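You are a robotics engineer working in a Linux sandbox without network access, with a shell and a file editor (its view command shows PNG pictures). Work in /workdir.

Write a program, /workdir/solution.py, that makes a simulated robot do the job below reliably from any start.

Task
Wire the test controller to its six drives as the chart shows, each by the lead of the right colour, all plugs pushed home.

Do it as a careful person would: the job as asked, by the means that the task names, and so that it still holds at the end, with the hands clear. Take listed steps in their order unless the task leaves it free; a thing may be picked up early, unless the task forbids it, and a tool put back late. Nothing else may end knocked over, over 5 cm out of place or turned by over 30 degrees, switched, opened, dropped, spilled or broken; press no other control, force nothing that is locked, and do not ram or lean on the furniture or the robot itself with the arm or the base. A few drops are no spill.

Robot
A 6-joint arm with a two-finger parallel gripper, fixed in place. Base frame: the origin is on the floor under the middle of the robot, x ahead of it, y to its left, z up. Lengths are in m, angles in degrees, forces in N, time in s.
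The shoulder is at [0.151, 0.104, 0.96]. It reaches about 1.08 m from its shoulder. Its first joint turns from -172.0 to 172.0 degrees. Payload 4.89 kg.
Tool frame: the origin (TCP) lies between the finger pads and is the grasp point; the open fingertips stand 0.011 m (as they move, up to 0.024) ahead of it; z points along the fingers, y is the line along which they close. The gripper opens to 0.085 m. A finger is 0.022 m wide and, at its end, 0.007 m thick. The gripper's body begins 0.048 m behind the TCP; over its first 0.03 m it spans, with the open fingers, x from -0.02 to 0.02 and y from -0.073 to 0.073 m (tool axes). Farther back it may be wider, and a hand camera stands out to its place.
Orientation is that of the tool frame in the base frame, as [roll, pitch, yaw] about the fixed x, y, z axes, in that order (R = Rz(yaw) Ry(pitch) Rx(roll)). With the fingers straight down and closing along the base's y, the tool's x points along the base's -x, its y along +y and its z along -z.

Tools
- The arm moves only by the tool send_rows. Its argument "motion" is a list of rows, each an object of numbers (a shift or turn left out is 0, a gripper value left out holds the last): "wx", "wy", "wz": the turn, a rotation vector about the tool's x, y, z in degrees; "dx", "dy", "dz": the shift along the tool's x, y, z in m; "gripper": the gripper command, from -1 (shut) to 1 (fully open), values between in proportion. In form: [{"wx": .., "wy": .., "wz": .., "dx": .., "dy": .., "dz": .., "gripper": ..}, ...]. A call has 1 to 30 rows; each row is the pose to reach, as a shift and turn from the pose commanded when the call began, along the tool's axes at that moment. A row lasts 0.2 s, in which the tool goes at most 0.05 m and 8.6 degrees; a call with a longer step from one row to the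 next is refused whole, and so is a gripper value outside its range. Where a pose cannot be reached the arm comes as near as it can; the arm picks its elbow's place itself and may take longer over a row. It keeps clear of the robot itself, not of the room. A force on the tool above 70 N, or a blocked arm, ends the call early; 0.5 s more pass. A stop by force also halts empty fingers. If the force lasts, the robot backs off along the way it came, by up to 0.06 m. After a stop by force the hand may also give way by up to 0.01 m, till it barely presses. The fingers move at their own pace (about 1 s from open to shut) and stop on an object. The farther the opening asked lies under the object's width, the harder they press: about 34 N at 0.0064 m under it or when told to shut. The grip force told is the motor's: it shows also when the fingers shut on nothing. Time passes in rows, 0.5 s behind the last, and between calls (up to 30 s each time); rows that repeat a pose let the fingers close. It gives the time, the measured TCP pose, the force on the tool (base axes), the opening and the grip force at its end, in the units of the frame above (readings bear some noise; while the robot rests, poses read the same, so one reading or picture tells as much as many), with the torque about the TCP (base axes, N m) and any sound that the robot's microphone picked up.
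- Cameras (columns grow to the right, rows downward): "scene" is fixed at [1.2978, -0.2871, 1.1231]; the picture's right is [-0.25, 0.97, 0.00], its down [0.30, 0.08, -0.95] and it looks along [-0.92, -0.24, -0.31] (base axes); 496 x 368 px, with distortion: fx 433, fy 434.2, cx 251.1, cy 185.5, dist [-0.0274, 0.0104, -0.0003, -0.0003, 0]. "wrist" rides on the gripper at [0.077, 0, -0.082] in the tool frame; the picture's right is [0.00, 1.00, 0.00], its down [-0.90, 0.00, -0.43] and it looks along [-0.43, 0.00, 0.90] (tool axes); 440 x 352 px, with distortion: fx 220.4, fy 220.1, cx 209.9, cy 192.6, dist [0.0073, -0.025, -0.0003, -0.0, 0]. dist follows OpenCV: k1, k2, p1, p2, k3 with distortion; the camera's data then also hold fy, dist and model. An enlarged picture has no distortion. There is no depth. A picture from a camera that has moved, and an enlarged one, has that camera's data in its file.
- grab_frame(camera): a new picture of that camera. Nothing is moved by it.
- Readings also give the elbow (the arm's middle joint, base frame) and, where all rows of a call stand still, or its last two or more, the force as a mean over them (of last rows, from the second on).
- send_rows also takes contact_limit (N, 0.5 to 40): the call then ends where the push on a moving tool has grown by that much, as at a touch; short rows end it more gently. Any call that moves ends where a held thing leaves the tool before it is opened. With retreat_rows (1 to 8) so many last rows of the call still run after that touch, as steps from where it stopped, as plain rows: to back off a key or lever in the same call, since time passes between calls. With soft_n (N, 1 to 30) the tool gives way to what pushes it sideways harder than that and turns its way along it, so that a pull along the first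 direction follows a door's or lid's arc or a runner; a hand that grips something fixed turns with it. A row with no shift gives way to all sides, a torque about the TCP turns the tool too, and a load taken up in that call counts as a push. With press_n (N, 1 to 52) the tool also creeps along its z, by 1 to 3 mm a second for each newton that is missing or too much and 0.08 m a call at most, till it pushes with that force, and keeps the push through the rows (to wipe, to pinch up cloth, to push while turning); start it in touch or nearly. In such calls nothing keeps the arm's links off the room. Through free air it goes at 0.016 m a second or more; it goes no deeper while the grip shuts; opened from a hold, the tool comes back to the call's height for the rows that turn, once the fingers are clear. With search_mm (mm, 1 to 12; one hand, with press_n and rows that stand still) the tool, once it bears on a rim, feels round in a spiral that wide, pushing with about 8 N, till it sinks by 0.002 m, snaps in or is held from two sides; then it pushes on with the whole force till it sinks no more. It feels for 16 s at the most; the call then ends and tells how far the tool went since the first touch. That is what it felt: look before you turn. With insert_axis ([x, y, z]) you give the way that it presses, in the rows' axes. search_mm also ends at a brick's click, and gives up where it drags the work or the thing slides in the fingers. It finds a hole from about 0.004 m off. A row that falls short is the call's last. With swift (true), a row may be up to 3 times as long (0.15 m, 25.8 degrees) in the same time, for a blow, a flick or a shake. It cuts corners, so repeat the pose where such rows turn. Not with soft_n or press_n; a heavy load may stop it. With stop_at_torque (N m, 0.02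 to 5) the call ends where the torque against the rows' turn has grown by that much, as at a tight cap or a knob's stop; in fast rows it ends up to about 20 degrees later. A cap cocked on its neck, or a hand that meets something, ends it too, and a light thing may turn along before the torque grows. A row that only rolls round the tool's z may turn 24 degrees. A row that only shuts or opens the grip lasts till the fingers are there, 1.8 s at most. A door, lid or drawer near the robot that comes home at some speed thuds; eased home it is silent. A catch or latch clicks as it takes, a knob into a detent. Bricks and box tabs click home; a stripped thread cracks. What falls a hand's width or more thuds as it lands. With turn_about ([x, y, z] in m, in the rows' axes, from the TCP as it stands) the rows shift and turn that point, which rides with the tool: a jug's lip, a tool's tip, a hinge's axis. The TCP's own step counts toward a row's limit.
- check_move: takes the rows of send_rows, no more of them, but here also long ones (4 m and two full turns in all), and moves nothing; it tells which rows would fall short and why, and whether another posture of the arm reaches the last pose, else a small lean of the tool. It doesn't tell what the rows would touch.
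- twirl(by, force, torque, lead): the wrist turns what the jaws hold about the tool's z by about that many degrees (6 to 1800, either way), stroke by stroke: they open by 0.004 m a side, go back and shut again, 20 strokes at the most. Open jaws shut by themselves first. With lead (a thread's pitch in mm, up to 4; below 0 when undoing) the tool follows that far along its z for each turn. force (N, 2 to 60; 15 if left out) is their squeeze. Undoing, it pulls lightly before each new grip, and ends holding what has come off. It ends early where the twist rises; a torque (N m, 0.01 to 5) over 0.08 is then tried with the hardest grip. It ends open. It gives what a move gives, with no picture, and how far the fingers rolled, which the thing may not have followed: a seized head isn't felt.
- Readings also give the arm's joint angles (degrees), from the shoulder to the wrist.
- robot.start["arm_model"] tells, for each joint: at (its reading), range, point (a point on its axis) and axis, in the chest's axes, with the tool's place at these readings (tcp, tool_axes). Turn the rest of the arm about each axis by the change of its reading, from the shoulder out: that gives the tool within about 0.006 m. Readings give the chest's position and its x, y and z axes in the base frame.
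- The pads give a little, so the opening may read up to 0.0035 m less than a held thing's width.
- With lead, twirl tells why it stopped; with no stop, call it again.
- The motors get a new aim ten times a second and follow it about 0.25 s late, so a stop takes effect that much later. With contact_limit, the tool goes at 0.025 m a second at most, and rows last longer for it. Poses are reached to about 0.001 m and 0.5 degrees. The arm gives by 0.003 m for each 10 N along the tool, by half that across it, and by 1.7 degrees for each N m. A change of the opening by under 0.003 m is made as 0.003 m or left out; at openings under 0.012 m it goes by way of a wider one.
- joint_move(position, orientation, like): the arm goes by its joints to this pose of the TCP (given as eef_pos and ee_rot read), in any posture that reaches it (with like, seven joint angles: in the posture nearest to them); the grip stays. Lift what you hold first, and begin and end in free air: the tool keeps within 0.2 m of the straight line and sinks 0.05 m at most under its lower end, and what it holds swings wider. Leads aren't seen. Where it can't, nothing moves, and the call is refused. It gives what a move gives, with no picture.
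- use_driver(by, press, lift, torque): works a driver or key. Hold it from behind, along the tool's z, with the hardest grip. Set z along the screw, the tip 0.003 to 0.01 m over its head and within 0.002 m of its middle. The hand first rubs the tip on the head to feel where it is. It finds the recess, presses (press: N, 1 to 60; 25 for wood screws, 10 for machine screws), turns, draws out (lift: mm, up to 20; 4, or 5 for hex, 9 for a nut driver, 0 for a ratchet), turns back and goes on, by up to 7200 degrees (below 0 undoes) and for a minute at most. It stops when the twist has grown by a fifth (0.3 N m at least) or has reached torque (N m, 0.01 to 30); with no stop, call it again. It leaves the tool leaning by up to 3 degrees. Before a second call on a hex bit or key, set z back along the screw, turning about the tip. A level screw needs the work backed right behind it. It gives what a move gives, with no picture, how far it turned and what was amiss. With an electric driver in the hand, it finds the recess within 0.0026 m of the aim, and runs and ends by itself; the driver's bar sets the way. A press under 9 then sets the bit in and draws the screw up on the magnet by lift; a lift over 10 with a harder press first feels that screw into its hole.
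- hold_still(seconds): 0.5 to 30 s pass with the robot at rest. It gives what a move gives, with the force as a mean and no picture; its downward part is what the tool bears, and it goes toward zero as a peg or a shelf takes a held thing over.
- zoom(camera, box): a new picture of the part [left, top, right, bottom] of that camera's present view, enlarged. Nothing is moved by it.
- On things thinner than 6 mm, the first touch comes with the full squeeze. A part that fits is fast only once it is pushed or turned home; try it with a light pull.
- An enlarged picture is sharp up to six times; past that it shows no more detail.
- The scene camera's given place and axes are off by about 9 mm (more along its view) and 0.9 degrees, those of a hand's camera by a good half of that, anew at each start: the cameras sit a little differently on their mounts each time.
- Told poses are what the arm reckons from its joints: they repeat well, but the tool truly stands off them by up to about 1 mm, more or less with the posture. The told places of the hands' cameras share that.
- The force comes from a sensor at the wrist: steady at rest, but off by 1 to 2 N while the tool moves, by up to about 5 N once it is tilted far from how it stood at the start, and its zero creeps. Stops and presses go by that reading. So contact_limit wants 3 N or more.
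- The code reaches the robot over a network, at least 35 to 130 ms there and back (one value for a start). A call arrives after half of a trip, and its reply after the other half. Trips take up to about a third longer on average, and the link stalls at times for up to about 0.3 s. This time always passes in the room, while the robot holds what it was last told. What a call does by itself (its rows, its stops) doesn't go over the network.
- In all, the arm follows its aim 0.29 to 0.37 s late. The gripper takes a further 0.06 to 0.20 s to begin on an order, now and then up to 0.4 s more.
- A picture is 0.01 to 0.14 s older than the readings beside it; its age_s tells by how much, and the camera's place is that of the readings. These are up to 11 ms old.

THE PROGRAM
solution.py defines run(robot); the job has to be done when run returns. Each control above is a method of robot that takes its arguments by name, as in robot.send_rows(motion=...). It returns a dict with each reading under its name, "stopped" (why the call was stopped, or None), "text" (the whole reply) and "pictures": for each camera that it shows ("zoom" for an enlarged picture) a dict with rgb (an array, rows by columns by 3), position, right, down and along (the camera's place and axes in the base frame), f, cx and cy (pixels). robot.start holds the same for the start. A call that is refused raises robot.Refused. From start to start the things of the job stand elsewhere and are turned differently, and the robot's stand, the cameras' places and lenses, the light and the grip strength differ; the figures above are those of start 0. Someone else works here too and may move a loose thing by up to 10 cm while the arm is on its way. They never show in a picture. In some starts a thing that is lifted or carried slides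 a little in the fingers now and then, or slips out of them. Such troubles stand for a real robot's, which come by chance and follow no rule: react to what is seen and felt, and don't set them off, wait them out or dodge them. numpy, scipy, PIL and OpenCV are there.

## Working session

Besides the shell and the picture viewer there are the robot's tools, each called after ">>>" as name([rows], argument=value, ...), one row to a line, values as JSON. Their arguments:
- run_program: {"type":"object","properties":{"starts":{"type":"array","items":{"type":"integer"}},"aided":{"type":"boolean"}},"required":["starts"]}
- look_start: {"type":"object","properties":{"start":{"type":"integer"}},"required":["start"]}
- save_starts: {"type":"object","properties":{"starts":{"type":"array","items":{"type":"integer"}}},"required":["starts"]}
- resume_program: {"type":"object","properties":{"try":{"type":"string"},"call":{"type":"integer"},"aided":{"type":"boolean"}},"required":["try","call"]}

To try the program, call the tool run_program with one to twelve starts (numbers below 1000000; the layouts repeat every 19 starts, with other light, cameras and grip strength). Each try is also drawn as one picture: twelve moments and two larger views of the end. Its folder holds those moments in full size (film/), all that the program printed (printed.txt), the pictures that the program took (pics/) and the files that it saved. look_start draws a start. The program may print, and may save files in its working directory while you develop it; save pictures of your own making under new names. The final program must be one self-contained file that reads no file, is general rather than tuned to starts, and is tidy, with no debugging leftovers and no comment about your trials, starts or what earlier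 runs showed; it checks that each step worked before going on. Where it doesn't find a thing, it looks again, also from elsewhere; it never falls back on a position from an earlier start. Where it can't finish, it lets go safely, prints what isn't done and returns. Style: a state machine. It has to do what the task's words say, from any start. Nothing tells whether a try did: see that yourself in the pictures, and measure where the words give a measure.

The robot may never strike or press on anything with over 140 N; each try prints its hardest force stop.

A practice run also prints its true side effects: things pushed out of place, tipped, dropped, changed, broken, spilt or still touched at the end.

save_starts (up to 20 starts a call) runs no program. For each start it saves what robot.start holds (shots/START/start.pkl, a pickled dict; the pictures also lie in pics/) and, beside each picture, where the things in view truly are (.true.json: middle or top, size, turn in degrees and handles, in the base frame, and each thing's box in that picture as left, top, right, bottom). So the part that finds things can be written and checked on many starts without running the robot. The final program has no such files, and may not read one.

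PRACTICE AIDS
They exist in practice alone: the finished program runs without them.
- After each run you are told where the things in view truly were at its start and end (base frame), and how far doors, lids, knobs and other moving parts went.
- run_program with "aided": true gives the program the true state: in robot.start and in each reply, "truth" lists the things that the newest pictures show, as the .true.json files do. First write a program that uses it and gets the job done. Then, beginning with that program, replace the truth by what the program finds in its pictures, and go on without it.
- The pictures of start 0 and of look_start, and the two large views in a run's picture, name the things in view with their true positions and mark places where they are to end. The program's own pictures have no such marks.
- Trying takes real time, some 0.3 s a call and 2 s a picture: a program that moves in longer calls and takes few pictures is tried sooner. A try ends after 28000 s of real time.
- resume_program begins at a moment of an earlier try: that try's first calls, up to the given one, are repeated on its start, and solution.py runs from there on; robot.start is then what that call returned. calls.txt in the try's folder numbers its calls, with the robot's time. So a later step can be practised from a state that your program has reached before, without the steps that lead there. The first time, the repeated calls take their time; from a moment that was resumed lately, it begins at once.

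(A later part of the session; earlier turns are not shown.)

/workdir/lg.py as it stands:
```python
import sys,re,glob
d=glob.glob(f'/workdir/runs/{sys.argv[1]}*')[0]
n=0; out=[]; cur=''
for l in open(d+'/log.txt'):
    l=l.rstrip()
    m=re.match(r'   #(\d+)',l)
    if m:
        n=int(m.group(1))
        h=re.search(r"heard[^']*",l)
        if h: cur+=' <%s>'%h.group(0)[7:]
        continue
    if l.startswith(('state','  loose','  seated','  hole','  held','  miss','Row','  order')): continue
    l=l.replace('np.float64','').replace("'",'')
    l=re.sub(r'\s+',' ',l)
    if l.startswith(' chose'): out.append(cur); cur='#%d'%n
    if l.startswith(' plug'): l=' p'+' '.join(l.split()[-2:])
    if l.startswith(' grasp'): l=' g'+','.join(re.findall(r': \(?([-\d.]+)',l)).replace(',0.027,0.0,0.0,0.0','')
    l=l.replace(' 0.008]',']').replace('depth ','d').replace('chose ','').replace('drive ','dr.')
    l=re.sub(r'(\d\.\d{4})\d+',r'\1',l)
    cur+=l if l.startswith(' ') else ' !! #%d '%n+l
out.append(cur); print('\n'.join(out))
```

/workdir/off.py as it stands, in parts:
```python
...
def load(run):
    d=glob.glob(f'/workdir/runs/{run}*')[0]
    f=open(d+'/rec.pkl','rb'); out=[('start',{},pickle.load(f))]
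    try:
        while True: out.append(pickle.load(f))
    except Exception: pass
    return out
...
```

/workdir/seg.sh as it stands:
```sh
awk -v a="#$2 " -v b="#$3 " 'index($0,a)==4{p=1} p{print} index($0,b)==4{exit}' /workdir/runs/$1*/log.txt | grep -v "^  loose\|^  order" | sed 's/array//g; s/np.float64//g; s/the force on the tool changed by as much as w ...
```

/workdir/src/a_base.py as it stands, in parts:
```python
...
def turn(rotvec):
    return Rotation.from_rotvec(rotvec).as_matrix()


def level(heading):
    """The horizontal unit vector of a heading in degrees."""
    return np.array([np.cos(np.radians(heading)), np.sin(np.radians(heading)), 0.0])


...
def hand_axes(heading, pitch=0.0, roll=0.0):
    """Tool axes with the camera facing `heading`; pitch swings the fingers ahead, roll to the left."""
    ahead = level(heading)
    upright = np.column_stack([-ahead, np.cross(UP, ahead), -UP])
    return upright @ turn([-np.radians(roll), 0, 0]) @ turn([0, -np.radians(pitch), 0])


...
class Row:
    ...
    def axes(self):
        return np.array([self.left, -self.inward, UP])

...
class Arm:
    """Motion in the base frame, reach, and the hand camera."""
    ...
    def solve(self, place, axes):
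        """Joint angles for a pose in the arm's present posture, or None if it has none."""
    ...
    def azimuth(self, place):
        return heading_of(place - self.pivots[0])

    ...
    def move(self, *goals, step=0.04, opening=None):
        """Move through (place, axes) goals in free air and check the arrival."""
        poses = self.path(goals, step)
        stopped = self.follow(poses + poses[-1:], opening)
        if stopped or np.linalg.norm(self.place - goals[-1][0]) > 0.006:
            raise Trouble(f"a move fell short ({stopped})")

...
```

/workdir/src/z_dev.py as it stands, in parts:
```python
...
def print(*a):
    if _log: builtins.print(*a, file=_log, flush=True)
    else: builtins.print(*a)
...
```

View /workdir/tmp/v.png

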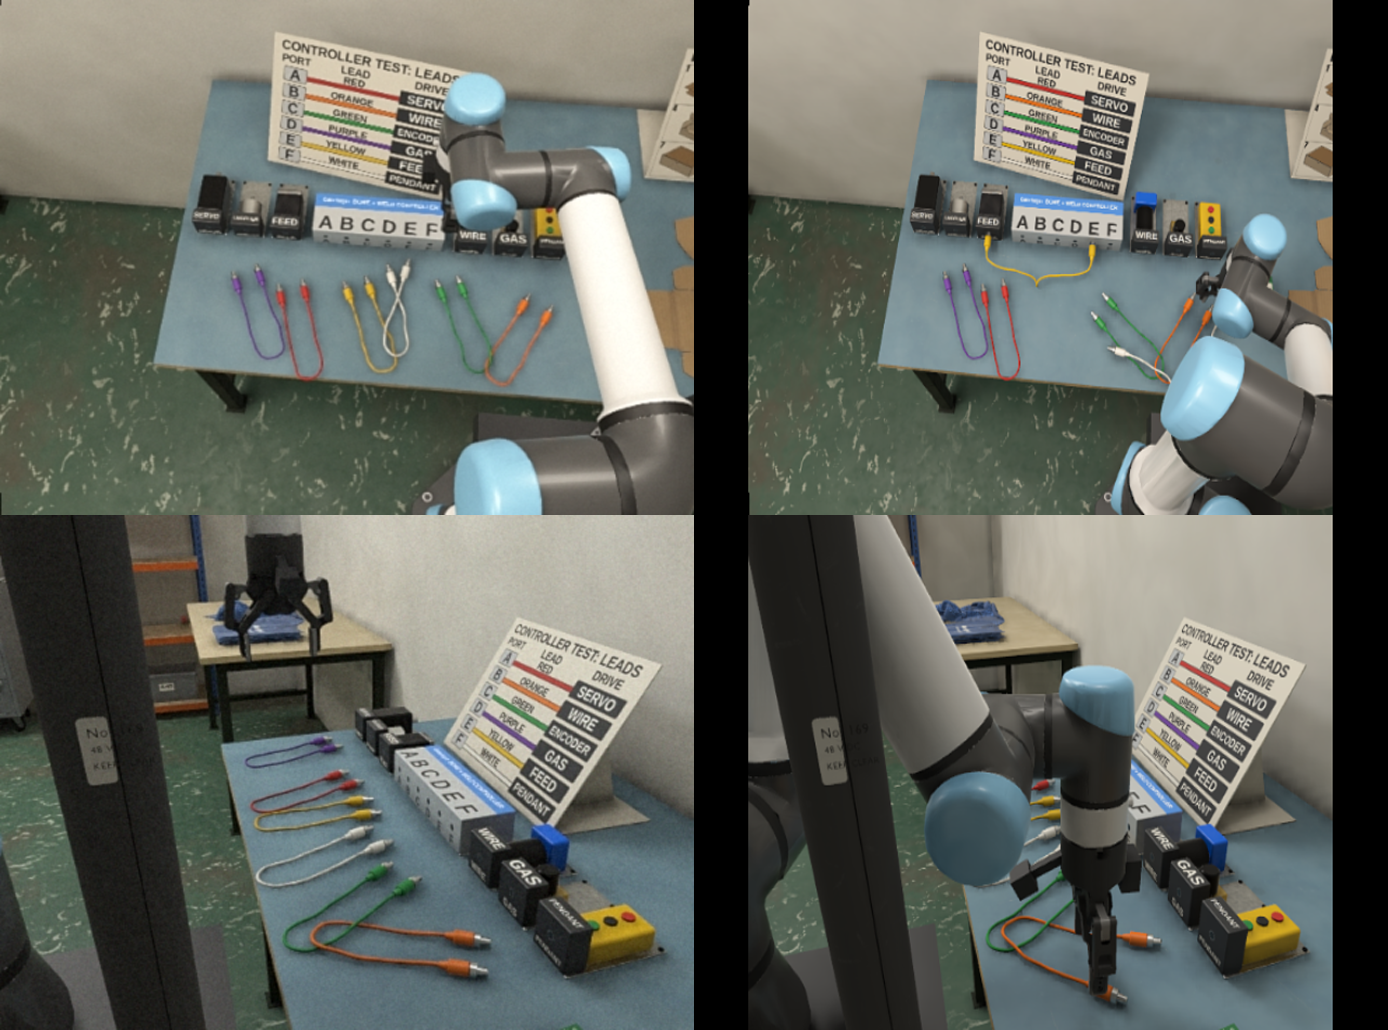

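```bash
cd /workdir && python3 lg.py 015_start204 | cut -c1-200 | tail -22 | grep -v "has moved" | head -8;  python3 ov.py 015_start204 "[0,1,7,8,9,10,11,12,14]"; bash seg.sh 015_start204 222 229 250 | grep -v held
```

```text
   #222 t=372.2 send n=4 {'contact_limit': 5} p=[0.339, -0.5456, 0.7699] r=[180.0, 0.1, 138.4] F=[0.1, 0.0, 0.6] gap=0.0223  
   #223 t=373.3 send n=2 {'contact_limit': 6} p=[0.3426, -0.5485, 0.7688] r=[-180.0, 0.0, 139.0] F=[0.0, 0.3, 0.3] gap=0.0223  
   #224 t=374.4 send n=2 {'contact_limit': 4} p=[0.3416, -0.5493, 0.7644] r=[-180.0, 0.1, 138.4] F=[0.1, 0.4, 0.6] gap=0.0223  
   #225 t=375.7 send n=1  p=[0.3416, -0.5491, 0.7645] r=[-180.0, 0.1, 138.5] F=[-0.01, 0.64, 0.53] gap=0.0155  
   #226 zoom
   #227 t=377.5 send n=5  p=[0.3158, -0.5263, 0.7689] r=[179.9, -0.5, 138.5] F=[0.6, -0.9, 0.3] gap=0.0155  
state carry
   #228 t=380.1 send n=15  p=[0.4001, -0.5281, 0.8448] r=[-177.6, -1.0, 117.3] F=[1.8, 1.7, -0.1] gap=0.004 row 11: the force on the tool passed its limit at 84 N (the ['heard: pop']
carry: a move fell short (row 11: the force on the tool passed its limit at 84 N (the readings are from after the stop); the commanded pose is now the measured one)
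state recover
state let_go
   #229 t=381.6 send n=1  p=[0.3969, -0.5294, 0.8435] r=[-177.5, -1.0, 116.7] F=[0.12, -0.15, 0.26] gap=0.0259  
```

View /workdir/tmp/v.png

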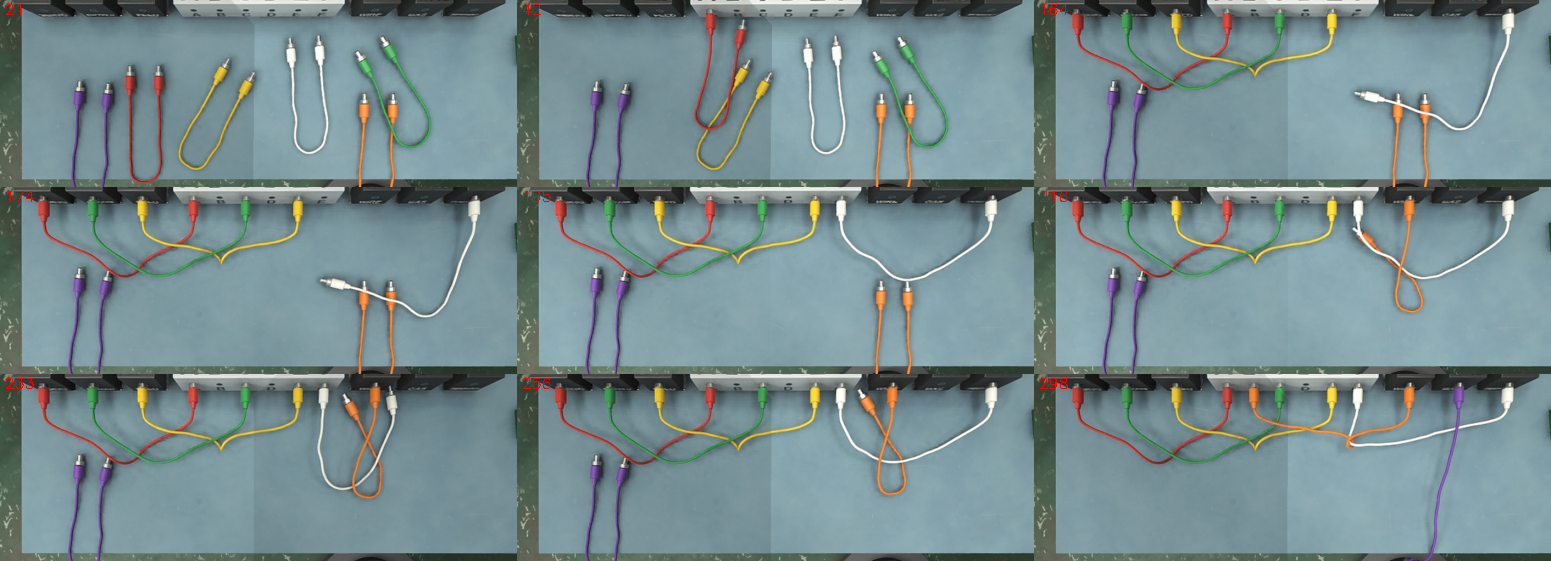

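```bash
cd /workdir && cat > land.py <<'E'
import sys,re,glob,numpy as np
def arr(s): return np.array(list(map(float,re.findall(r'-?\d+\.?\d*(?:e-?\d+)?',s))))
PU=dict(zip('ABCDEF',0.045*(2.5-np.arange(6)))); DU=dict(red=0.37,orange=-0.2,green=0.285,purple=-0.285,yellow=0.2,white=-0.37); PC=dict(zip(DU,'ABCDEF'))
rows=[]
for run in sys.argv[1:]:
  for d in sorted(glob.glob(f'runs/{run}*')):
    L=open(d+'/log.txt').read().split('\n'); loose=[]; pend=None; touched=set()
    for l in L:
        if l=='state survey': loose=[]
        if l.startswith('  loose'): w=l.split(); loose.append((w[1],arr(l)))
        if re.match(r'\w+: ',l): pend=None
        if l.startswith('  chose'):
            if pend:
                c=[a for k,a in loose if k==pend['c']]
                pend['got']=c[-1] if c else None; rows.append(pend); pend=None
            m=re.match(r'  chose (\w+) (\[.*?\]) -> (.*?) (\[.*\])',l)
            if m:
                c=m.group(1); p=arr(m.group(2)); land=arr(m.group(4)); two=[a for k,a in loose if k==c]
                s=DU[c] if 'dr' in m.group(3) else PU[PC[c]]
                if len(two)>=2:
                    two=sorted(two[-2:],key=lambda a:np.linalg.norm(a[:2]-p[:2])); me,mate=two
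                    h=np.radians(me[3]); lft=np.array([np.cos(h),np.sin(h)])
                    side=(mate[:2]-me[:2])@lft
                    pend=dict(run=d[5:],c=c,side=side,s=s,land=land,fresh=c not in touched)
            touched.add(l.split()[1])
for same in (1,0):
    print('mate side == landing side' if same else 'opposite')
    for r in rows:
        if (np.sign(r['side'])==np.sign(r['land'][0]-r['s']))==same:
            g=r['got']; print('  %-13s %-6s %s side %+.3f s %+.2f plan (%+.2f %.2f) got %s'%(r['run'],r['c'],'F' if r['fresh'] else '-',r['side'],r['s'],*r['land'][:2],'none' if g is None else '(%+.2f %.2f) hd %4d  err (%+.2f %+.2f)'%(*g[:2],g[3],*(g[:2]-r['land'][:2]))))
E
python3 land.py 011 015
```

```text
mate side == landing side
  011_start0    yellow F side +0.051 s -0.07 plan (+0.06 0.21) got (+0.01 0.21) hd   90  err (-0.06 -0.00)
  011_start0    red    F side -0.037 s +0.37 plan (+0.10 0.18) got (+0.16 0.13) hd  -60  err (+0.06 -0.05)
  011_start0    green  F side +0.052 s +0.02 plan (+0.16 0.21) got (+0.21 0.15) hd   70  err (+0.05 -0.06)
  011_start0    orange F side -0.049 s +0.07 plan (-0.21 0.20) got (-0.14 0.17) hd  -70  err (+0.07 -0.03)
  011_start0    purple F side -0.044 s -0.02 plan (-0.30 0.20) got (-0.27 0.17) hd  -90  err (+0.03 -0.03)
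  011_start13   red    F side +0.053 s +0.11 plan (+0.36 0.22) got (+0.37 0.05) hd   60  err (+0.01 -0.17)
  011_start13   yellow F side +0.052 s -0.07 plan (+0.06 0.22) got (+0.12 0.21) hd   90  err (+0.06 -0.01)
  011_start13   green  F side -0.072 s +0.28 plan (+0.01 0.20) got (+0.08 0.18) hd  -80  err (+0.07 -0.02)
  011_start13   white  F side +0.052 s -0.37 plan (-0.10 0.21) got (-0.15 0.08) hd   50  err (-0.05 -0.13)
  011_start13   orange - side -0.092 s +0.07 plan (-0.21 0.20) got (-0.15 0.16) hd  -80  err (+0.06 -0.04)
  011_start13   purple F side -0.126 s -0.02 plan (-0.29 0.21) got (-0.25 0.19) hd  -80  err (+0.04 -0.02)
  011_start3    yellow F side +0.050 s -0.07 plan (+0.09 0.22) got (+0.14 0.22) hd  100  err (+0.05 -0.00)
  011_start3    white  - side -0.042 s -0.11 plan (-0.41 0.17) got (-0.34 0.14) hd  -70  err (+0.07 -0.03)
  011_start7    green  F side +0.052 s +0.02 plan (+0.25 0.22) got (+0.27 0.17) hd   80  err (+0.02 -0.05)
  011_start7    white  - side +0.080 s -0.37 plan (-0.10 0.21) got (-0.09 0.07) hd   70  err (+0.01 -0.14)
  011_start7    purple F side +0.051 s -0.28 plan (-0.01 0.20) got (-0.18 0.03) hd   20  err (-0.17 -0.17)
  015_start200  green  - side -0.022 s +0.28 plan (+0.01 0.20) got (+0.06 0.15) hd  -70  err (+0.05 -0.05)
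  015_start201  purple F side +0.051 s -0.28 plan (-0.02 0.21) got (-0.07 0.18) hd   80  err (-0.05 -0.03)
  015_start201  red    F side +0.041 s +0.11 plan (+0.28 0.22) got (+0.17 0.31) hd  120  err (-0.11 +0.09)
  015_start203  red    F side +0.053 s +0.11 plan (+0.17 0.22) got (+0.22 0.21) hd   90  err (+0.05 -0.01)
  015_start203  green  F side -0.072 s +0.28 plan (+0.01 0.20) got (+0.09 0.18) hd  -80  err (+0.08 -0.02)
  015_start203  white  F side +0.052 s -0.37 plan (-0.10 0.21) got (-0.14 0.20) hd   90  err (-0.04 -0.01)
  015_start203  orange - side -0.086 s +0.07 plan (-0.21 0.20) got (-0.20 0.16) hd  -90  err (+0.01 -0.04)
  015_start204  white  F side +0.052 s -0.37 plan (-0.10 0.21) got (-0.14 0.15) hd   80  err (-0.04 -0.06)
  015_start205  white  F side +0.053 s -0.37 plan (-0.06 0.13) got (-0.17 0.07) hd   50  err (-0.11 -0.06)
  015_start205  purple F side +0.052 s -0.28 plan (-0.02 0.21) got (-0.06 0.17) hd   80  err (-0.04 -0.04)
  015_start205  yellow F side -0.052 s +0.20 plan (-0.07 0.21) got (-0.01 0.28) hd -160  err (+0.06 +0.07)
  015_start206  purple F side +0.051 s -0.28 plan (-0.12 0.22) got (-0.12 0.17) hd   80  err (-0.00 -0.05)
  015_start206  red    F side -0.052 s +0.37 plan (+0.08 0.19) got (+0.14 0.17) hd  -80  err (+0.06 -0.02)
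  015_start206  yellow F side +0.066 s -0.07 plan (+0.21 0.20) got (+0.04 0.03) hd   10  err (-0.17 -0.17)
  015_start206  green  - side +0.088 s +0.02 plan (+0.28 0.22) got (+0.23 0.18) hd   90  err (-0.05 -0.04)
opposite
  011_start3    purple F side -0.052 s -0.28 plan (-0.01 0.20) got (-0.05 0.24) hd  130  err (-0.04 +0.04)
  011_start3    red    F side -0.106 s +0.11 plan (+0.35 0.21) got (+0.42 0.15) hd  100  err (+0.07 -0.06)
  011_start3    green  - side -0.134 s +0.02 plan (+0.30 0.20) got (+0.21 0.17) hd   90  err (-0.09 -0.03)
  011_start3    orange - side -0.029 s -0.20 plan (+0.07 0.21) got (+0.01 0.18) hd   80  err (-0.06 -0.03)
  011_start7    yellow F side -0.051 s -0.07 plan (+0.21 0.20) got (+0.10 0.20) hd   90  err (-0.11 -0.00)
  011_start7    orange F side -0.051 s -0.20 plan (+0.00 0.21) got (-0.03 0.19) hd  100  err (-0.03 -0.02)
  015_start200  yellow F side -0.044 s -0.07 plan (+0.09 0.21) got (+0.03 0.04) hd   50  err (-0.06 -0.17)
  015_start200  orange F side -0.051 s -0.20 plan (+0.07 0.21) got (-0.04 0.23) hd  110  err (-0.11 +0.02)
  015_start200  red    F side +0.052 s +0.37 plan (+0.08 0.19) got (+0.19 0.19) hd -100  err (+0.11 -0.00)
  015_start200  purple - side -0.088 s -0.28 plan (-0.01 0.20) got (-0.10 0.19) hd  100  err (-0.09 -0.01)
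  015_start201  yellow - side -0.055 s -0.07 plan (+0.21 0.20) got (-0.01 0.31) hd  140  err (-0.22 +0.11)
  015_start203  yellow F side -0.052 s -0.07 plan (+0.05 0.22) got (-0.01 0.21) hd  130  err (-0.06 -0.01)
  015_start203  purple F side -0.098 s -0.28 plan (-0.02 0.21) got (-0.13 0.17) hd   90  err (-0.11 -0.04)
  015_start204  red    F side -0.052 s +0.11 plan (+0.21 0.21) got (+0.06 0.04) hd  -10  err (-0.15 -0.17)
  015_start204  yellow F side -0.046 s -0.07 plan (+0.20 0.21) got (+0.10 0.12) hd   80  err (-0.10 -0.09)
  015_start204  green  F side -0.052 s +0.02 plan (+0.21 0.21) got (+0.17 0.22) hd  100  err (-0.04 +0.01)
  015_start204  orange F side -0.050 s -0.20 plan (+0.07 0.21) got (-0.14 0.07) hd   50  err (-0.21 -0.14)
  015_start204  purple F side -0.048 s -0.28 plan (-0.01 0.20) got (-0.22 0.31) hd   90  err (-0.21 +0.11)
  015_start205  red    - side -0.122 s +0.11 plan (+0.28 0.21) got (+0.24 0.19) hd  120  err (-0.04 -0.02)
  015_start205  green  - side -0.116 s +0.02 plan (+0.28 0.21) got (+0.20 0.16) hd   90  err (-0.08 -0.05)
  015_start205  orange - side -0.116 s -0.20 plan (+0.07 0.21) got (-0.03 0.18) hd   90  err (-0.10 -0.03)
  015_start206  white  F side -0.047 s -0.37 plan (-0.13 0.22) got (-0.16 0.26) hd  110  err (-0.03 +0.04)
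  015_start206  orange - side -0.147 s -0.20 plan (+0.07 0.21) got (-0.00 0.21) hd   90  err (-0.07 -0.00)
  015_start207  yellow F side -0.047 s -0.07 plan (+0.03 0.21) got (+0.06 0.15) hd  100  err (+0.03 -0.05)
```

```bash
cd /workdir && cat src/a_base.py > solution.py && cat >> solution.py <<'E'

import re, pickle
def run(robot):
    arm = Arm(robot); out = []
    az0 = arm.azimuth(arm.place)
    def rows(poses):
        m = []
        for p, R in poses:
            tw = Rotation.from_matrix(arm.axes.T @ R).as_rotvec(degrees=True)
            m.append(dict(zip(("dx", "dy", "dz", "wx", "wy", "wz"), map(float, np.r_[(p - arm.place) @ arm.axes, tw]))))
        return m
    for sign in (-1, 1):
        now = arm.azimuth(arm.place)
        arm.move(*[(np.r_[(arm.pivots[0] + 0.5 * level(a))[:2], 1.25], hand_axes(a)) for a in np.linspace(now, sign * 60, 6)[1:]])
        for rad in (0.33, 0.4, 0.5, 0.6, 0.7, 0.8) if sign < 0 else (0.33, 0.5, 0.7):
            for z in (0.765, 0.85, 1.0, 1.17):
                for spin, roll in ((0, 0), (100, 0), (-100, 0), (0, 20)) if sign < 0 else ((0, 0),):
                    azs = sign * (66 + 2.0 * np.arange(30)) if sign < 0 else 70 + 3.0 * np.arange(30)
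                    poses = [(np.r_[(arm.pivots[0] + rad * level(a))[:2], z], turn(np.radians(-roll) * level(a)) @ hand_axes(a + spin)) for a in azs]
                    try: t = robot.check_move(motion=rows(poses))['text']
                    except robot.Refused as e: t = 'refused ' + str(e)
                    out.append((sign, rad, z, spin, roll, azs, [arm.solve(*q) for q in poses], t))
    pickle.dump((dict(robot.start), out), open('mast.pkl', 'wb'))
E
```

```text
(no output)
```

>>> run_program(starts=[202,207,7])

```text
start 202: the program ran to its end; ended at 18 s after 111 calls; force stops 0; side effects: none; picture: runs/016_start202/film.png
truly, at the start (base frame, m): red lead middle [0.555, -0.37, 0.743]; red plug middle [0.612, -0.468, 0.748], turned -163.0 degrees; red plug middle [0.562, -0.484, 0.748], turned -163.0 degrees; green lead middle [0.202, -0.357, 0.745]; green plug middle [0.278, -0.441, 0.748], turned -150.0 degrees; green plug middle [0.234, -0.466, 0.748], turned -152.0 degrees; yellow lead middle [0.476, -0.365, 0.743]; yellow plug middle [0.496, -0.477, 0.748], turned 177.0 degrees; yellow plug middle [0.444, -0.474, 0.748], turned 177.0 degrees; orange lead middle [0.146, -0.386, 0.745]; orange plug middle [0.112, -0.496, 0.748], turned 149.0 degrees; orange plug middle [0.069, -0.468, 0.748], turned 149.0 degrees; purple lead middle [0.751, -0.38, 0.743]; purple plug middle [0.799, -0.483, 0.748], turned -168.0 degrees; purple plug middle [0.748, -0.493, 0.748], turned -168.0 degrees; white lead middle [0.332, -0.348, 0.743]
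truly, at the end (base frame, m): red lead middle [0.555, -0.37, 0.743]; red plug middle [0.612, -0.468, 0.748], turned -163.0 degrees; red plug middle [0.562, -0.484, 0.748], turned -163.0 degrees; green lead middle [0.202, -0.357, 0.745]; green plug middle [0.278, -0.441, 0.748], turned -150.0 degrees; green plug middle [0.234, -0.466, 0.748], turned -152.0 degrees; yellow lead middle [0.476, -0.365, 0.743]; yellow plug middle [0.496, -0.477, 0.748], turned 177.0 degrees; yellow plug middle [0.444, -0.474, 0.748], turned 177.0 degrees; orange lead middle [0.146, -0.386, 0.745]; orange plug middle [0.112, -0.496, 0.748], turned 149.0 degrees; orange plug middle [0.069, -0.468, 0.748], turned 149.0 degrees; purple lead middle [0.751, -0.38, 0.743]; purple plug middle [0.799, -0.483, 0.748], turned -168.0 degrees; purple plug middle [0.748, -0.493, 0.748], turned -168.0 degrees; white lead middle [0.332, -0.348, 0.743]

start 207: the program ran to its end; ended at 25 s after 111 calls; force stops 0; side effects: none; picture: runs/016_start207/film.png
truly, at the start (base frame, m): red lead middle [0.516, -0.34, 0.743]; red plug middle [0.576, -0.437, 0.748], turned -161.0 degrees; red plug middle [0.527, -0.453, 0.748], turned -161.0 degrees; green lead middle [0.174, -0.38, 0.746]; green plug middle [0.238, -0.476, 0.748], turned -158.0 degrees; green plug middle [0.194, -0.489, 0.748], turned -157.0 degrees; yellow lead middle [0.369, -0.362, 0.743]; yellow plug middle [0.435, -0.457, 0.748], turned -156.0 degrees; yellow plug middle [0.39, -0.471, 0.748], turned -157.0 degrees; orange lead middle [0.091, -0.354, 0.746]; orange plug middle [0.063, -0.461, 0.748], turned 152.0 degrees; orange plug middle [0.014, -0.44, 0.748], turned 153.0 degrees; purple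 lead middle [0.604, -0.369, 0.743]; purple plug middle [0.675, -0.458, 0.748], turned -155.0 degrees; purple plug middle [0.627, -0.48, 0.748], turned -155.0 degrees; white lead middle [0.327, -0.404, 0.749]
truly, at the end (base frame, m): red lead middle [0.516, -0.34, 0.743]; red plug middle [0.576, -0.437, 0.748], turned -161.0 degrees; red plug middle [0.527, -0.453, 0.748], turned -161.0 degrees; green lead middle [0.174, -0.38, 0.746]; green plug middle [0.238, -0.476, 0.748], turned -158.0 degrees; green plug middle [0.194, -0.489, 0.748], turned -157.0 degrees; yellow lead middle [0.369, -0.362, 0.743]; yellow plug middle [0.435, -0.457, 0.748], turned -156.0 degrees; yellow plug middle [0.39, -0.471, 0.748], turned -157.0 degrees; orange lead middle [0.091, -0.354, 0.746]; orange plug middle [0.063, -0.461, 0.748], turned 152.0 degrees; orange plug middle [0.014, -0.44, 0.748], turned 153.0 degrees; purple lead middle [0.604, -0.369, 0.743]; purple plug middle [0.675, -0.458, 0.748], turned -155.0 degrees; purple plug middle [0.627, -0.48, 0.748], turned -155.0 degrees; white lead middle [0.327, -0.404, 0.749]

start 7: the program ran to its end; ended at 25 s after 112 calls; force stops 0; side effects: none; picture: runs/016_start7/film.png
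truly, at the start (base frame, m): red lead middle [0.229, 0.652, 0.742]; red plug middle [0.343, 0.647, 0.748], turned -105.0 degrees; red plug middle [0.33, 0.599, 0.748], turned -103.0 degrees; green lead middle [0.292, 0.336, 0.743]; green plug middle [0.399, 0.374, 0.748], turned -83.0 degrees; green plug middle [0.405, 0.323, 0.748], turned -83.0 degrees; yellow lead middle [0.34, 0.557, 0.743]; yellow plug middle [0.45, 0.586, 0.748], turned -89.0 degrees; yellow plug middle [0.451, 0.534, 0.748], turned -89.0 degrees; orange lead middle [0.267, 0.193, 0.743]; orange plug middle [0.364, 0.253, 0.748], turned -71.0 degrees; orange plug middle [0.38, 0.204, 0.748], turned -71.0 degrees; purple lead middle [0.343, 0.879, 0.743]; purple plug middle [0.455, 0.899, 0.748], turned -93.0 degrees; purple plug middle [0.452, 0.847, 0.748], turned -93.0 degrees; white lead middle [0.314, 0.476, 0.743]
truly, at the end (base frame, m): red lead middle [0.229, 0.652, 0.742]; red plug middle [0.343, 0.647, 0.748], turned -105.0 degrees; red plug middle [0.33, 0.599, 0.748], turned -103.0 degrees; green lead middle [0.292, 0.336, 0.743]; green plug middle [0.399, 0.374, 0.748], turned -83.0 degrees; green plug middle [0.405, 0.323, 0.748], turned -83.0 degrees; yellow lead middle [0.34, 0.557, 0.743]; yellow plug middle [0.45, 0.586, 0.748], turned -89.0 degrees; yellow plug middle [0.451, 0.534, 0.748], turned -89.0 degrees; orange lead middle [0.267, 0.193, 0.743]; orange plug middle [0.364, 0.253, 0.748], turned -71.0 degrees; orange plug middle [0.38, 0.204, 0.748], turned -71.0 degrees; purple lead middle [0.343, 0.879, 0.743]; purple plug middle [0.455, 0.899, 0.748], turned -93.0 degrees; purple plug middle [0.452, 0.847, 0.748], turned -93.0 degrees; white lead middle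 [0.314, 0.476, 0.743]
```

```bash
cd /workdir && cat > t12.py <<'E'
from off import *
import re
for s in (202,207,7):
    st,out=pickle.load(open(f'runs/016_start{s}/mast.pkl','rb'))
    if s==202: print(out[20][-1][:700])
    res={}
    for sign,rad,z,spin,roll,azs,J,t in out:
        m=re.search(r"row (\d+)[^;\n]*robot's body",t)
        k=int(m.group(1))-1 if m else None
        res.setdefault((sign,rad,z),[]).append('  - ' if k is None else ('%4.0f'%np.degrees(J[k][0]) if J[k] is not None else ' ?%d'%k))
    print(s)
    for sign in (-1,1):
      for rad in sorted({k[1] for k in res if k[0]==sign}):
        print(sign,rad,' | '.join(''.join(res[(sign,rad,z)]) for z in (0.765,0.85,1.0,1.17)))
E
python3 t12.py
```

```text
would fall short: row 13, 14, 15, 16, 17, 18, 19, 20, 21, 22, 23, 24, 25, 26, 27, 28, 29, 30 (row 13: the arm would meet the robot's body; short by 0.016 m and 2.0 degrees; no clear posture reaches the last pose from here; it does with the tool turned by [-17.0, -25.0, 0.0] degrees about the base axes)
202
-1 0.33 -108-108-108-107 | -110-110-110-109 | -110-110-110-109 | -110-110-110-109
-1 0.4 -112-112-112-111 | -110-110-110-109 | -108-108-108-107 | -108-108-108-107
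-1 0.5 -110-110-110-112 | -116-116-116-112 | -116-116-116-116 | -116-116-116-116
-1 0.6 -115-115-115-115 | -111-111-111-111 | -111-111-111-111 | -115-115-115-113
-1 0.7 -121-121-121-124 | -115-115-115-116 | -113-113-113-112 | -113-113-113-112
-1 0.8   -   -   -   -  | -130-130-130  -  | -122-122-122-122 |   -   -   -   - 
1 0.33   -  |   97 |   46 |   46
1 0.5   -  |   -  |  123 |  117
1 0.7   -  |   -  |   -  |   - 
207
-1 0.33 -108-108-108-107 | -110-110-110-109 | -110-110-110-109 | -110-110-110-109
-1 0.4 -110-110-110-111 | -110-110-110-109 | -108-108-108-107 | -108-108-108-107
-1 0.5 -110-110-110-110 | -116-116-116-112 | -116-116-116-116 | -116-116-116-116
-1 0.6 -115-115-115-115 | -111-111-111-111 | -111-111-111-111 | -115-115-115-113
-1 0.7 -121-121-121-122 | -115-115-115-116 | -113-113-113-112 | -113-113-113-112
-1 0.8   -   -   -   -  | -130-130-130  -  | -120-120-120-122 |   -   -   -   - 
1 0.33   -  |   97 |   46 |   46
1 0.5   -  |   -  |  126 |  117
1 0.7   -  |   -  |   -  |   - 
7
-1 0.33 -108-108-108-107 | -110-110-110-109 | -110-110-110-109 | -110-110-110-109
-1 0.4 -110-110-110-111 | -108-108-108-109 | -108-108-108-107 | -108-108-108-107
-1 0.5 -110-110-110-110 | -116-116-116-112 | -116-116-116-116 | -116-116-116-116
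-1 0.6 -115-115-115-115 | -111-111-111-111 | -111-111-111-111 | -115-115-115-113
-1 0.7 -121-121-121-122 | -115-115-115-116 | -113-113-113-112 | -113-113-113-112
-1 0.8   -   -   -   -  | -130-130-130  -  | -120-120-120-122 |   -   -   -   - 
1 0.33   -  |   97 |   46 |   46
1 0.5   -  |   -  |  126 |  117
1 0.7   -  |   -  |   -  |   - 
```

```bash
cd /workdir && cat > t13.py <<'E'
from off import *
import re
st,out=pickle.load(open(f'runs/016_start7/mast.pkl','rb'))
for sign,rad,z,spin,roll,azs,J,t in out:
    if sign>0 and 'short' in t: print(rad,z,None if J[0] is None else np.degrees(J[0]).round(),re.sub(r'(, \d+){4,}',' ..',t)[:230])
    elif sign<0 and rad<0.45 and not t.startswith('would fall short: row 1'): print(sign,rad,z,t[:100])
for k in range(19):
    T=json.load(open(f'/workdir/shots/{k}/pics/000_scene.true.json'))['things']
    P=np.array([t['centre'] for t in T if 'lead' in t['name']]); print(k,P.mean(0)[:2].round(2),P.min(0)[:2],P.max(0)[:2],end=' ; ')
E
python3 t13.py; grep -h "^Row" runs/01[15]*/log.txt | cut -c1-70
```

```text
-1 0.4 0.765 would fall short: row 20, 21, 22, 23, 24, 25, 26, 27, 28, 29, 30 (row 20: the arm would meet the rob
0.33 0.85 [ 46.  -9. 146. 137.  90. -24.] would fall short: row 18 .. (row 18: the arm would meet the robot's body; short by 0.011 m and 2.0 degrees; no clear posture reaches the last pose from here; it does with the tool turned by [14.0, -6.0, 0.0] degrees about the base
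0.33 1.0 [ 46. -25. 130. 105.  90. -24.] would fall short: row 1 .. (row 1: the arm would meet the robot's body; short by 0.11 m and 4.0 degrees; another posture of the arm reaches the last pose)
0.33 1.17 [ 46. -26. 106.  80.  90. -24.] would fall short: row 1 .. (row 1: the arm would meet the robot's body; short by 0.065 m and 3.0 degrees; another posture of the arm reaches the last pose)
0.5 1.0 [ 54.   2. 109. 111.  90. -16.] would fall short: row 25 .. (row 25: the arm would meet the robot's body; short by 0.025 m and 3.0 degrees; no clear posture reaches the last pose from here; it does with the tool turned by [6.0, 14.0, 0.0] degrees about the base 
0.5 1.17 [ 54.  -1.  87.  86.  90. -16.] would fall short: row 22 .. (row 22: the arm would meet the robot's body; short by 0.019 m and 2.0 degrees; another posture of the arm reaches the last pose)
0 [ 0.49 -0.41] [ 0.225 -0.46 ] [ 0.75  -0.352] ; 1 [ 0.36 -0.46] [ 0.039 -0.491] [ 0.668 -0.404] ; 2 [ 0.5  -0.43] [ 0.143 -0.475] [ 0.768 -0.357] ; 3 [ 0.4  -0.41] [ 0.108 -0.462] [ 0.7   -0.352] ; 4 [ 0.34 -0.37] [ 0.028 -0.407] [ 0.605 -0.342] ; 5 [0.34 0.47] [0.309 0.155] [0.356 0.824] ; 6 [ 0.31 -0.36] [ 0.01  -0.399] [ 0.662 -0.309] ; 7 [0.3  0.52] [0.229 0.193] [0.343 0.879] ; 8 [ 0.55 -0.37] [ 0.263 -0.402] [ 0.854 -0.326] ; 9 [ 0.46 -0.37] [ 0.161 -0.413] [ 0.744 -0.295] ; 10 [ 0.34 -0.45] [ 0.08  -0.501] [ 0.647 -0.404] ; 11 [ 0.33 -0.42] [ 0.071 -0.462] [ 0.605 -0.393] ; 12 [ 0.41 -0.37] [ 0.146 -0.386] [ 0.751 -0.348] ; 13 [ 0.47 -0.39] [ 0.115 -0.443] [ 0.731 -0.318] ; 14 [ 0.49 -0.4 ] [ 0.215 -0.449] [ 0.791 -0.342] ; 15 [ 0.46 -0.38] [ 0.149 -0.43 ] [ 0.774 -0.317] ; 16 [ 0.4 -0.5] [ 0.021 -0.509] [ 0.792 -0.482] ; 17 [ 0.35 -0.37] [ 0.091 -0.404] [ 0.604 -0.34 ] ; 18 [ 0.42 -0.48] [ 0.16  -0.504] [ 0.79  -0.445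] ; Row(origin=array([ 0.4812, -0.6193,  0.7397]), heading=np.float64(-90.
Row(origin=array([ 0.4808, -0.6196,  0.74  ]), heading=np.float64(-90.
Row(origin=array([ 0.4306, -0.6191,  0.7397]), heading=np.float64(-90.
Row(origin=array([0.5189, 0.5307, 0.7395]), heading=np.float64(-0.0380
Row(origin=array([ 0.3288, -0.6695,  0.7405]), heading=np.float64(-89.
Row(origin=array([ 0.3299, -0.6189,  0.7396]), heading=np.float64(-90.
Row(origin=array([ 0.4294, -0.569 ,  0.7395]), heading=np.float64(-90.
Row(origin=array([ 0.4814, -0.6203,  0.7403]), heading=np.float64(-89.
Row(origin=array([ 0.4805, -0.6205,  0.7403]), heading=np.float64(-90.
Row(origin=array([ 0.48  , -0.5703,  0.7405]), heading=np.float64(-90.
Row(origin=array([ 0.3806, -0.6689,  0.7395]), heading=np.float64(-89.
Row(origin=array([ 0.3793, -0.5706,  0.7402]), heading=np.float64(-90.
```

```bash
cd /workdir && cat src/a_base.py > solution.py && cat >> solution.py <<'E'

import re, pickle
def run(robot):
    arm = Arm(robot); out = []
    def rows(poses):
        m = []
        for p, R in poses:
            tw = Rotation.from_matrix(arm.axes.T @ R).as_rotvec(degrees=True)
            m.append(dict(zip(("dx", "dy", "dz", "wx", "wy", "wz"), map(float, np.r_[(p - arm.place) @ arm.axes, tw]))))
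        return m
    arm.move((np.r_[(arm.pivots[0] + 0.5 * level(-70))[:2], 1.1], hand_axes(-80)))
    for rad in np.arange(0.34, 0.73, 0.02):
        for z in (0.76, 0.78, 0.80, 0.83, 0.86, 0.9, 0.95, 1.0, 1.08, 1.16):
            azs = -103 + np.degrees(np.arcsin(0.127 / rad)) - 0.5 * np.arange(30)
            poses = [(np.r_[(arm.pivots[0] + rad * level(a))[:2], z], hand_axes(-90)) for a in azs]
            t = robot.check_move(motion=rows(poses))['text']
            out.append((rad, z, [arm.solve(*q) for q in poses], t))
    pickle.dump(out, open('mast.pkl', 'wb'))
E
cat > t12.py <<'E'
from off import *
import re
out=pickle.load(open(f'runs/017_start207/mast.pkl','rb')); res={}
for rad,z,J,t in out:
    m=re.search(r"row (\d+)[^;\n]*robot's body",t)
    k=int(m.group(1))-1 if m else None
    res.setdefault(rad,[]).append('     -     ' if k is None else '%5.1f/%3.0f  '%(-np.degrees(J[k][0]),np.degrees(J[k][2])))
for rad in res: print('%.2f'%rad,''.join(res[rad]))
E
```

```text
(no output)
```

>>> run_program(starts=[207])

```text
start 207: the program ran to its end; ended at 28 s after 201 calls; force stops 0; side effects: none; picture: runs/017_start207/film.png
truly, at the start (base frame, m): red lead middle [0.516, -0.34, 0.743]; red plug middle [0.576, -0.437, 0.748], turned -161.0 degrees; red plug middle [0.527, -0.453, 0.748], turned -161.0 degrees; green lead middle [0.174, -0.38, 0.746]; green plug middle [0.238, -0.476, 0.748], turned -158.0 degrees; green plug middle [0.194, -0.489, 0.748], turned -157.0 degrees; yellow lead middle [0.369, -0.362, 0.743]; yellow plug middle [0.435, -0.457, 0.748], turned -156.0 degrees; yellow plug middle [0.39, -0.471, 0.748], turned -157.0 degrees; orange lead middle [0.091, -0.354, 0.746]; orange plug middle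 [0.063, -0.461, 0.748], turned 152.0 degrees; orange plug middle [0.014, -0.44, 0.748], turned 153.0 degrees; purple lead middle [0.604, -0.369, 0.743]; purple plug middle [0.675, -0.458, 0.748], turned -155.0 degrees; purple plug middle [0.627, -0.48, 0.748], turned -155.0 degrees; white lead middle [0.327, -0.404, 0.749]
truly, at the end (base frame, m): red lead middle [0.516, -0.34, 0.743]; red plug middle [0.576, -0.437, 0.748], turned -161.0 degrees; red plug middle [0.527, -0.453, 0.748], turned -161.0 degrees; green lead middle [0.174, -0.38, 0.746]; green plug middle [0.238, -0.476, 0.748], turned -158.0 degrees; green plug middle [0.194, -0.489, 0.748], turned -157.0 degrees; yellow lead middle [0.369, -0.362, 0.743]; yellow plug middle [0.435, -0.457, 0.748], turned -156.0 degrees; yellow plug middle [0.39, -0.471, 0.748], turned -157.0 degrees; orange lead middle [0.091, -0.354, 0.746]; orange plug middle [0.063, -0.461, 0.748], turned 152.0 degrees; orange plug middle [0.014, -0.44, 0.748], turned 153.0 degrees; purple lead middle [0.604, -0.369, 0.743]; purple plug middle [0.675, -0.458, 0.748], turned -155.0 degrees; purple plug middle [0.627, -0.48, 0.748], turned -155.0 degrees; white lead middle [0.327, -0.404, 0.749]
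```

```bash
cd /workdir && python3 t12.py
```

```text
0.34 106.7/150  107.2/149  107.7/148  108.2/146  108.7/144  108.8/140  109.2/135  109.2/129  109.2/118  109.2/106  
0.36 106.7/146  106.7/146  106.7/145  106.7/143  107.2/141  107.2/138  107.7/133  108.2/127  108.2/116  108.2/105  
0.38 107.6/143  107.6/143  107.1/142  107.1/140  106.6/138  106.6/135  106.6/130  106.6/125  107.1/114  107.1/103  
0.40 109.5/140  109.0/140  108.5/139  108.0/137  107.5/135  107.5/132  107.0/128  107.1/122  107.0/112  107.0/101  
0.42 112.0/137  112.0/136  111.5/136  110.5/134  110.0/133  109.5/130  108.5/125  108.5/120  108.0/110  108.0/ 99  
0.44 110.4/134  113.4/133  115.4/133  114.4/131  113.4/130  112.4/127  111.4/122  110.9/117  110.4/108  110.4/ 96  
0.46 109.4/131  110.9/130  113.9/129  115.4/128  115.4/127  115.4/124  115.4/120  114.4/115  113.9/105  113.9/ 94  
0.48 108.8/127  109.3/127  110.8/126  114.8/125  115.3/123  115.3/121  115.3/117  115.3/112  115.3/103  115.3/ 91  
0.50 109.3/124  109.3/124  109.8/123  112.3/122  114.8/120  115.3/118  115.3/114  115.3/109  115.3/100  115.3/ 89  
0.52 110.3/121  109.3/120  109.3/120  109.8/119  112.8/117  115.3/115  115.3/111  115.3/106  115.3/ 97  115.3/ 86  
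0.54 111.2/117  109.7/117  109.2/116  109.2/115  110.2/114  113.7/111  115.2/108  115.2/103  115.2/ 94  115.2/ 83  
0.56 112.2/114  110.7/114  110.2/113  109.2/112  109.2/111  110.7/108  114.7/104  115.2/100  115.2/ 91  115.2/ 80  
0.58 112.7/111  111.7/110  111.2/110  109.7/109  109.2/107  109.2/105  111.2/101  114.7/ 97  115.2/ 88  115.2/ 77  
0.60 113.7/107  112.7/107  111.7/106  110.7/105  109.7/104  109.2/101  109.7/ 98  110.7/ 93  113.7/ 85  114.2/ 73  
0.62 114.6/103  113.6/103  112.6/102  111.6/101  110.6/100  109.6/ 98  109.1/ 94  109.1/ 90  110.1/ 81  110.6/ 69  
0.64 115.6/100  114.6/ 99  113.6/ 99  112.6/ 98  111.6/ 96  110.6/ 94  109.6/ 91  109.1/ 86  109.1/ 77  109.1/ 66  
0.66 116.6/ 96  115.6/ 95  114.6/ 95  113.6/ 94  112.6/ 93  111.6/ 90  110.6/ 87  110.1/ 82  109.1/ 73  109.6/ 61  
0.68      -     116.6/ 92  115.6/ 91  114.1/ 90  113.6/ 89  112.6/ 87  111.6/ 83  111.1/ 78  110.1/ 69  110.6/ 57  
0.70      -          -     117.1/ 87  115.1/ 86  114.1/ 85  113.1/ 82  112.6/ 79  111.6/ 74  111.1/ 65  111.6/ 52  
0.72      -          -          -     116.5/ 82  115.0/ 81  114.0/ 78  113.0/ 75  112.5/ 70  112.0/ 60  112.6/ 46  
```

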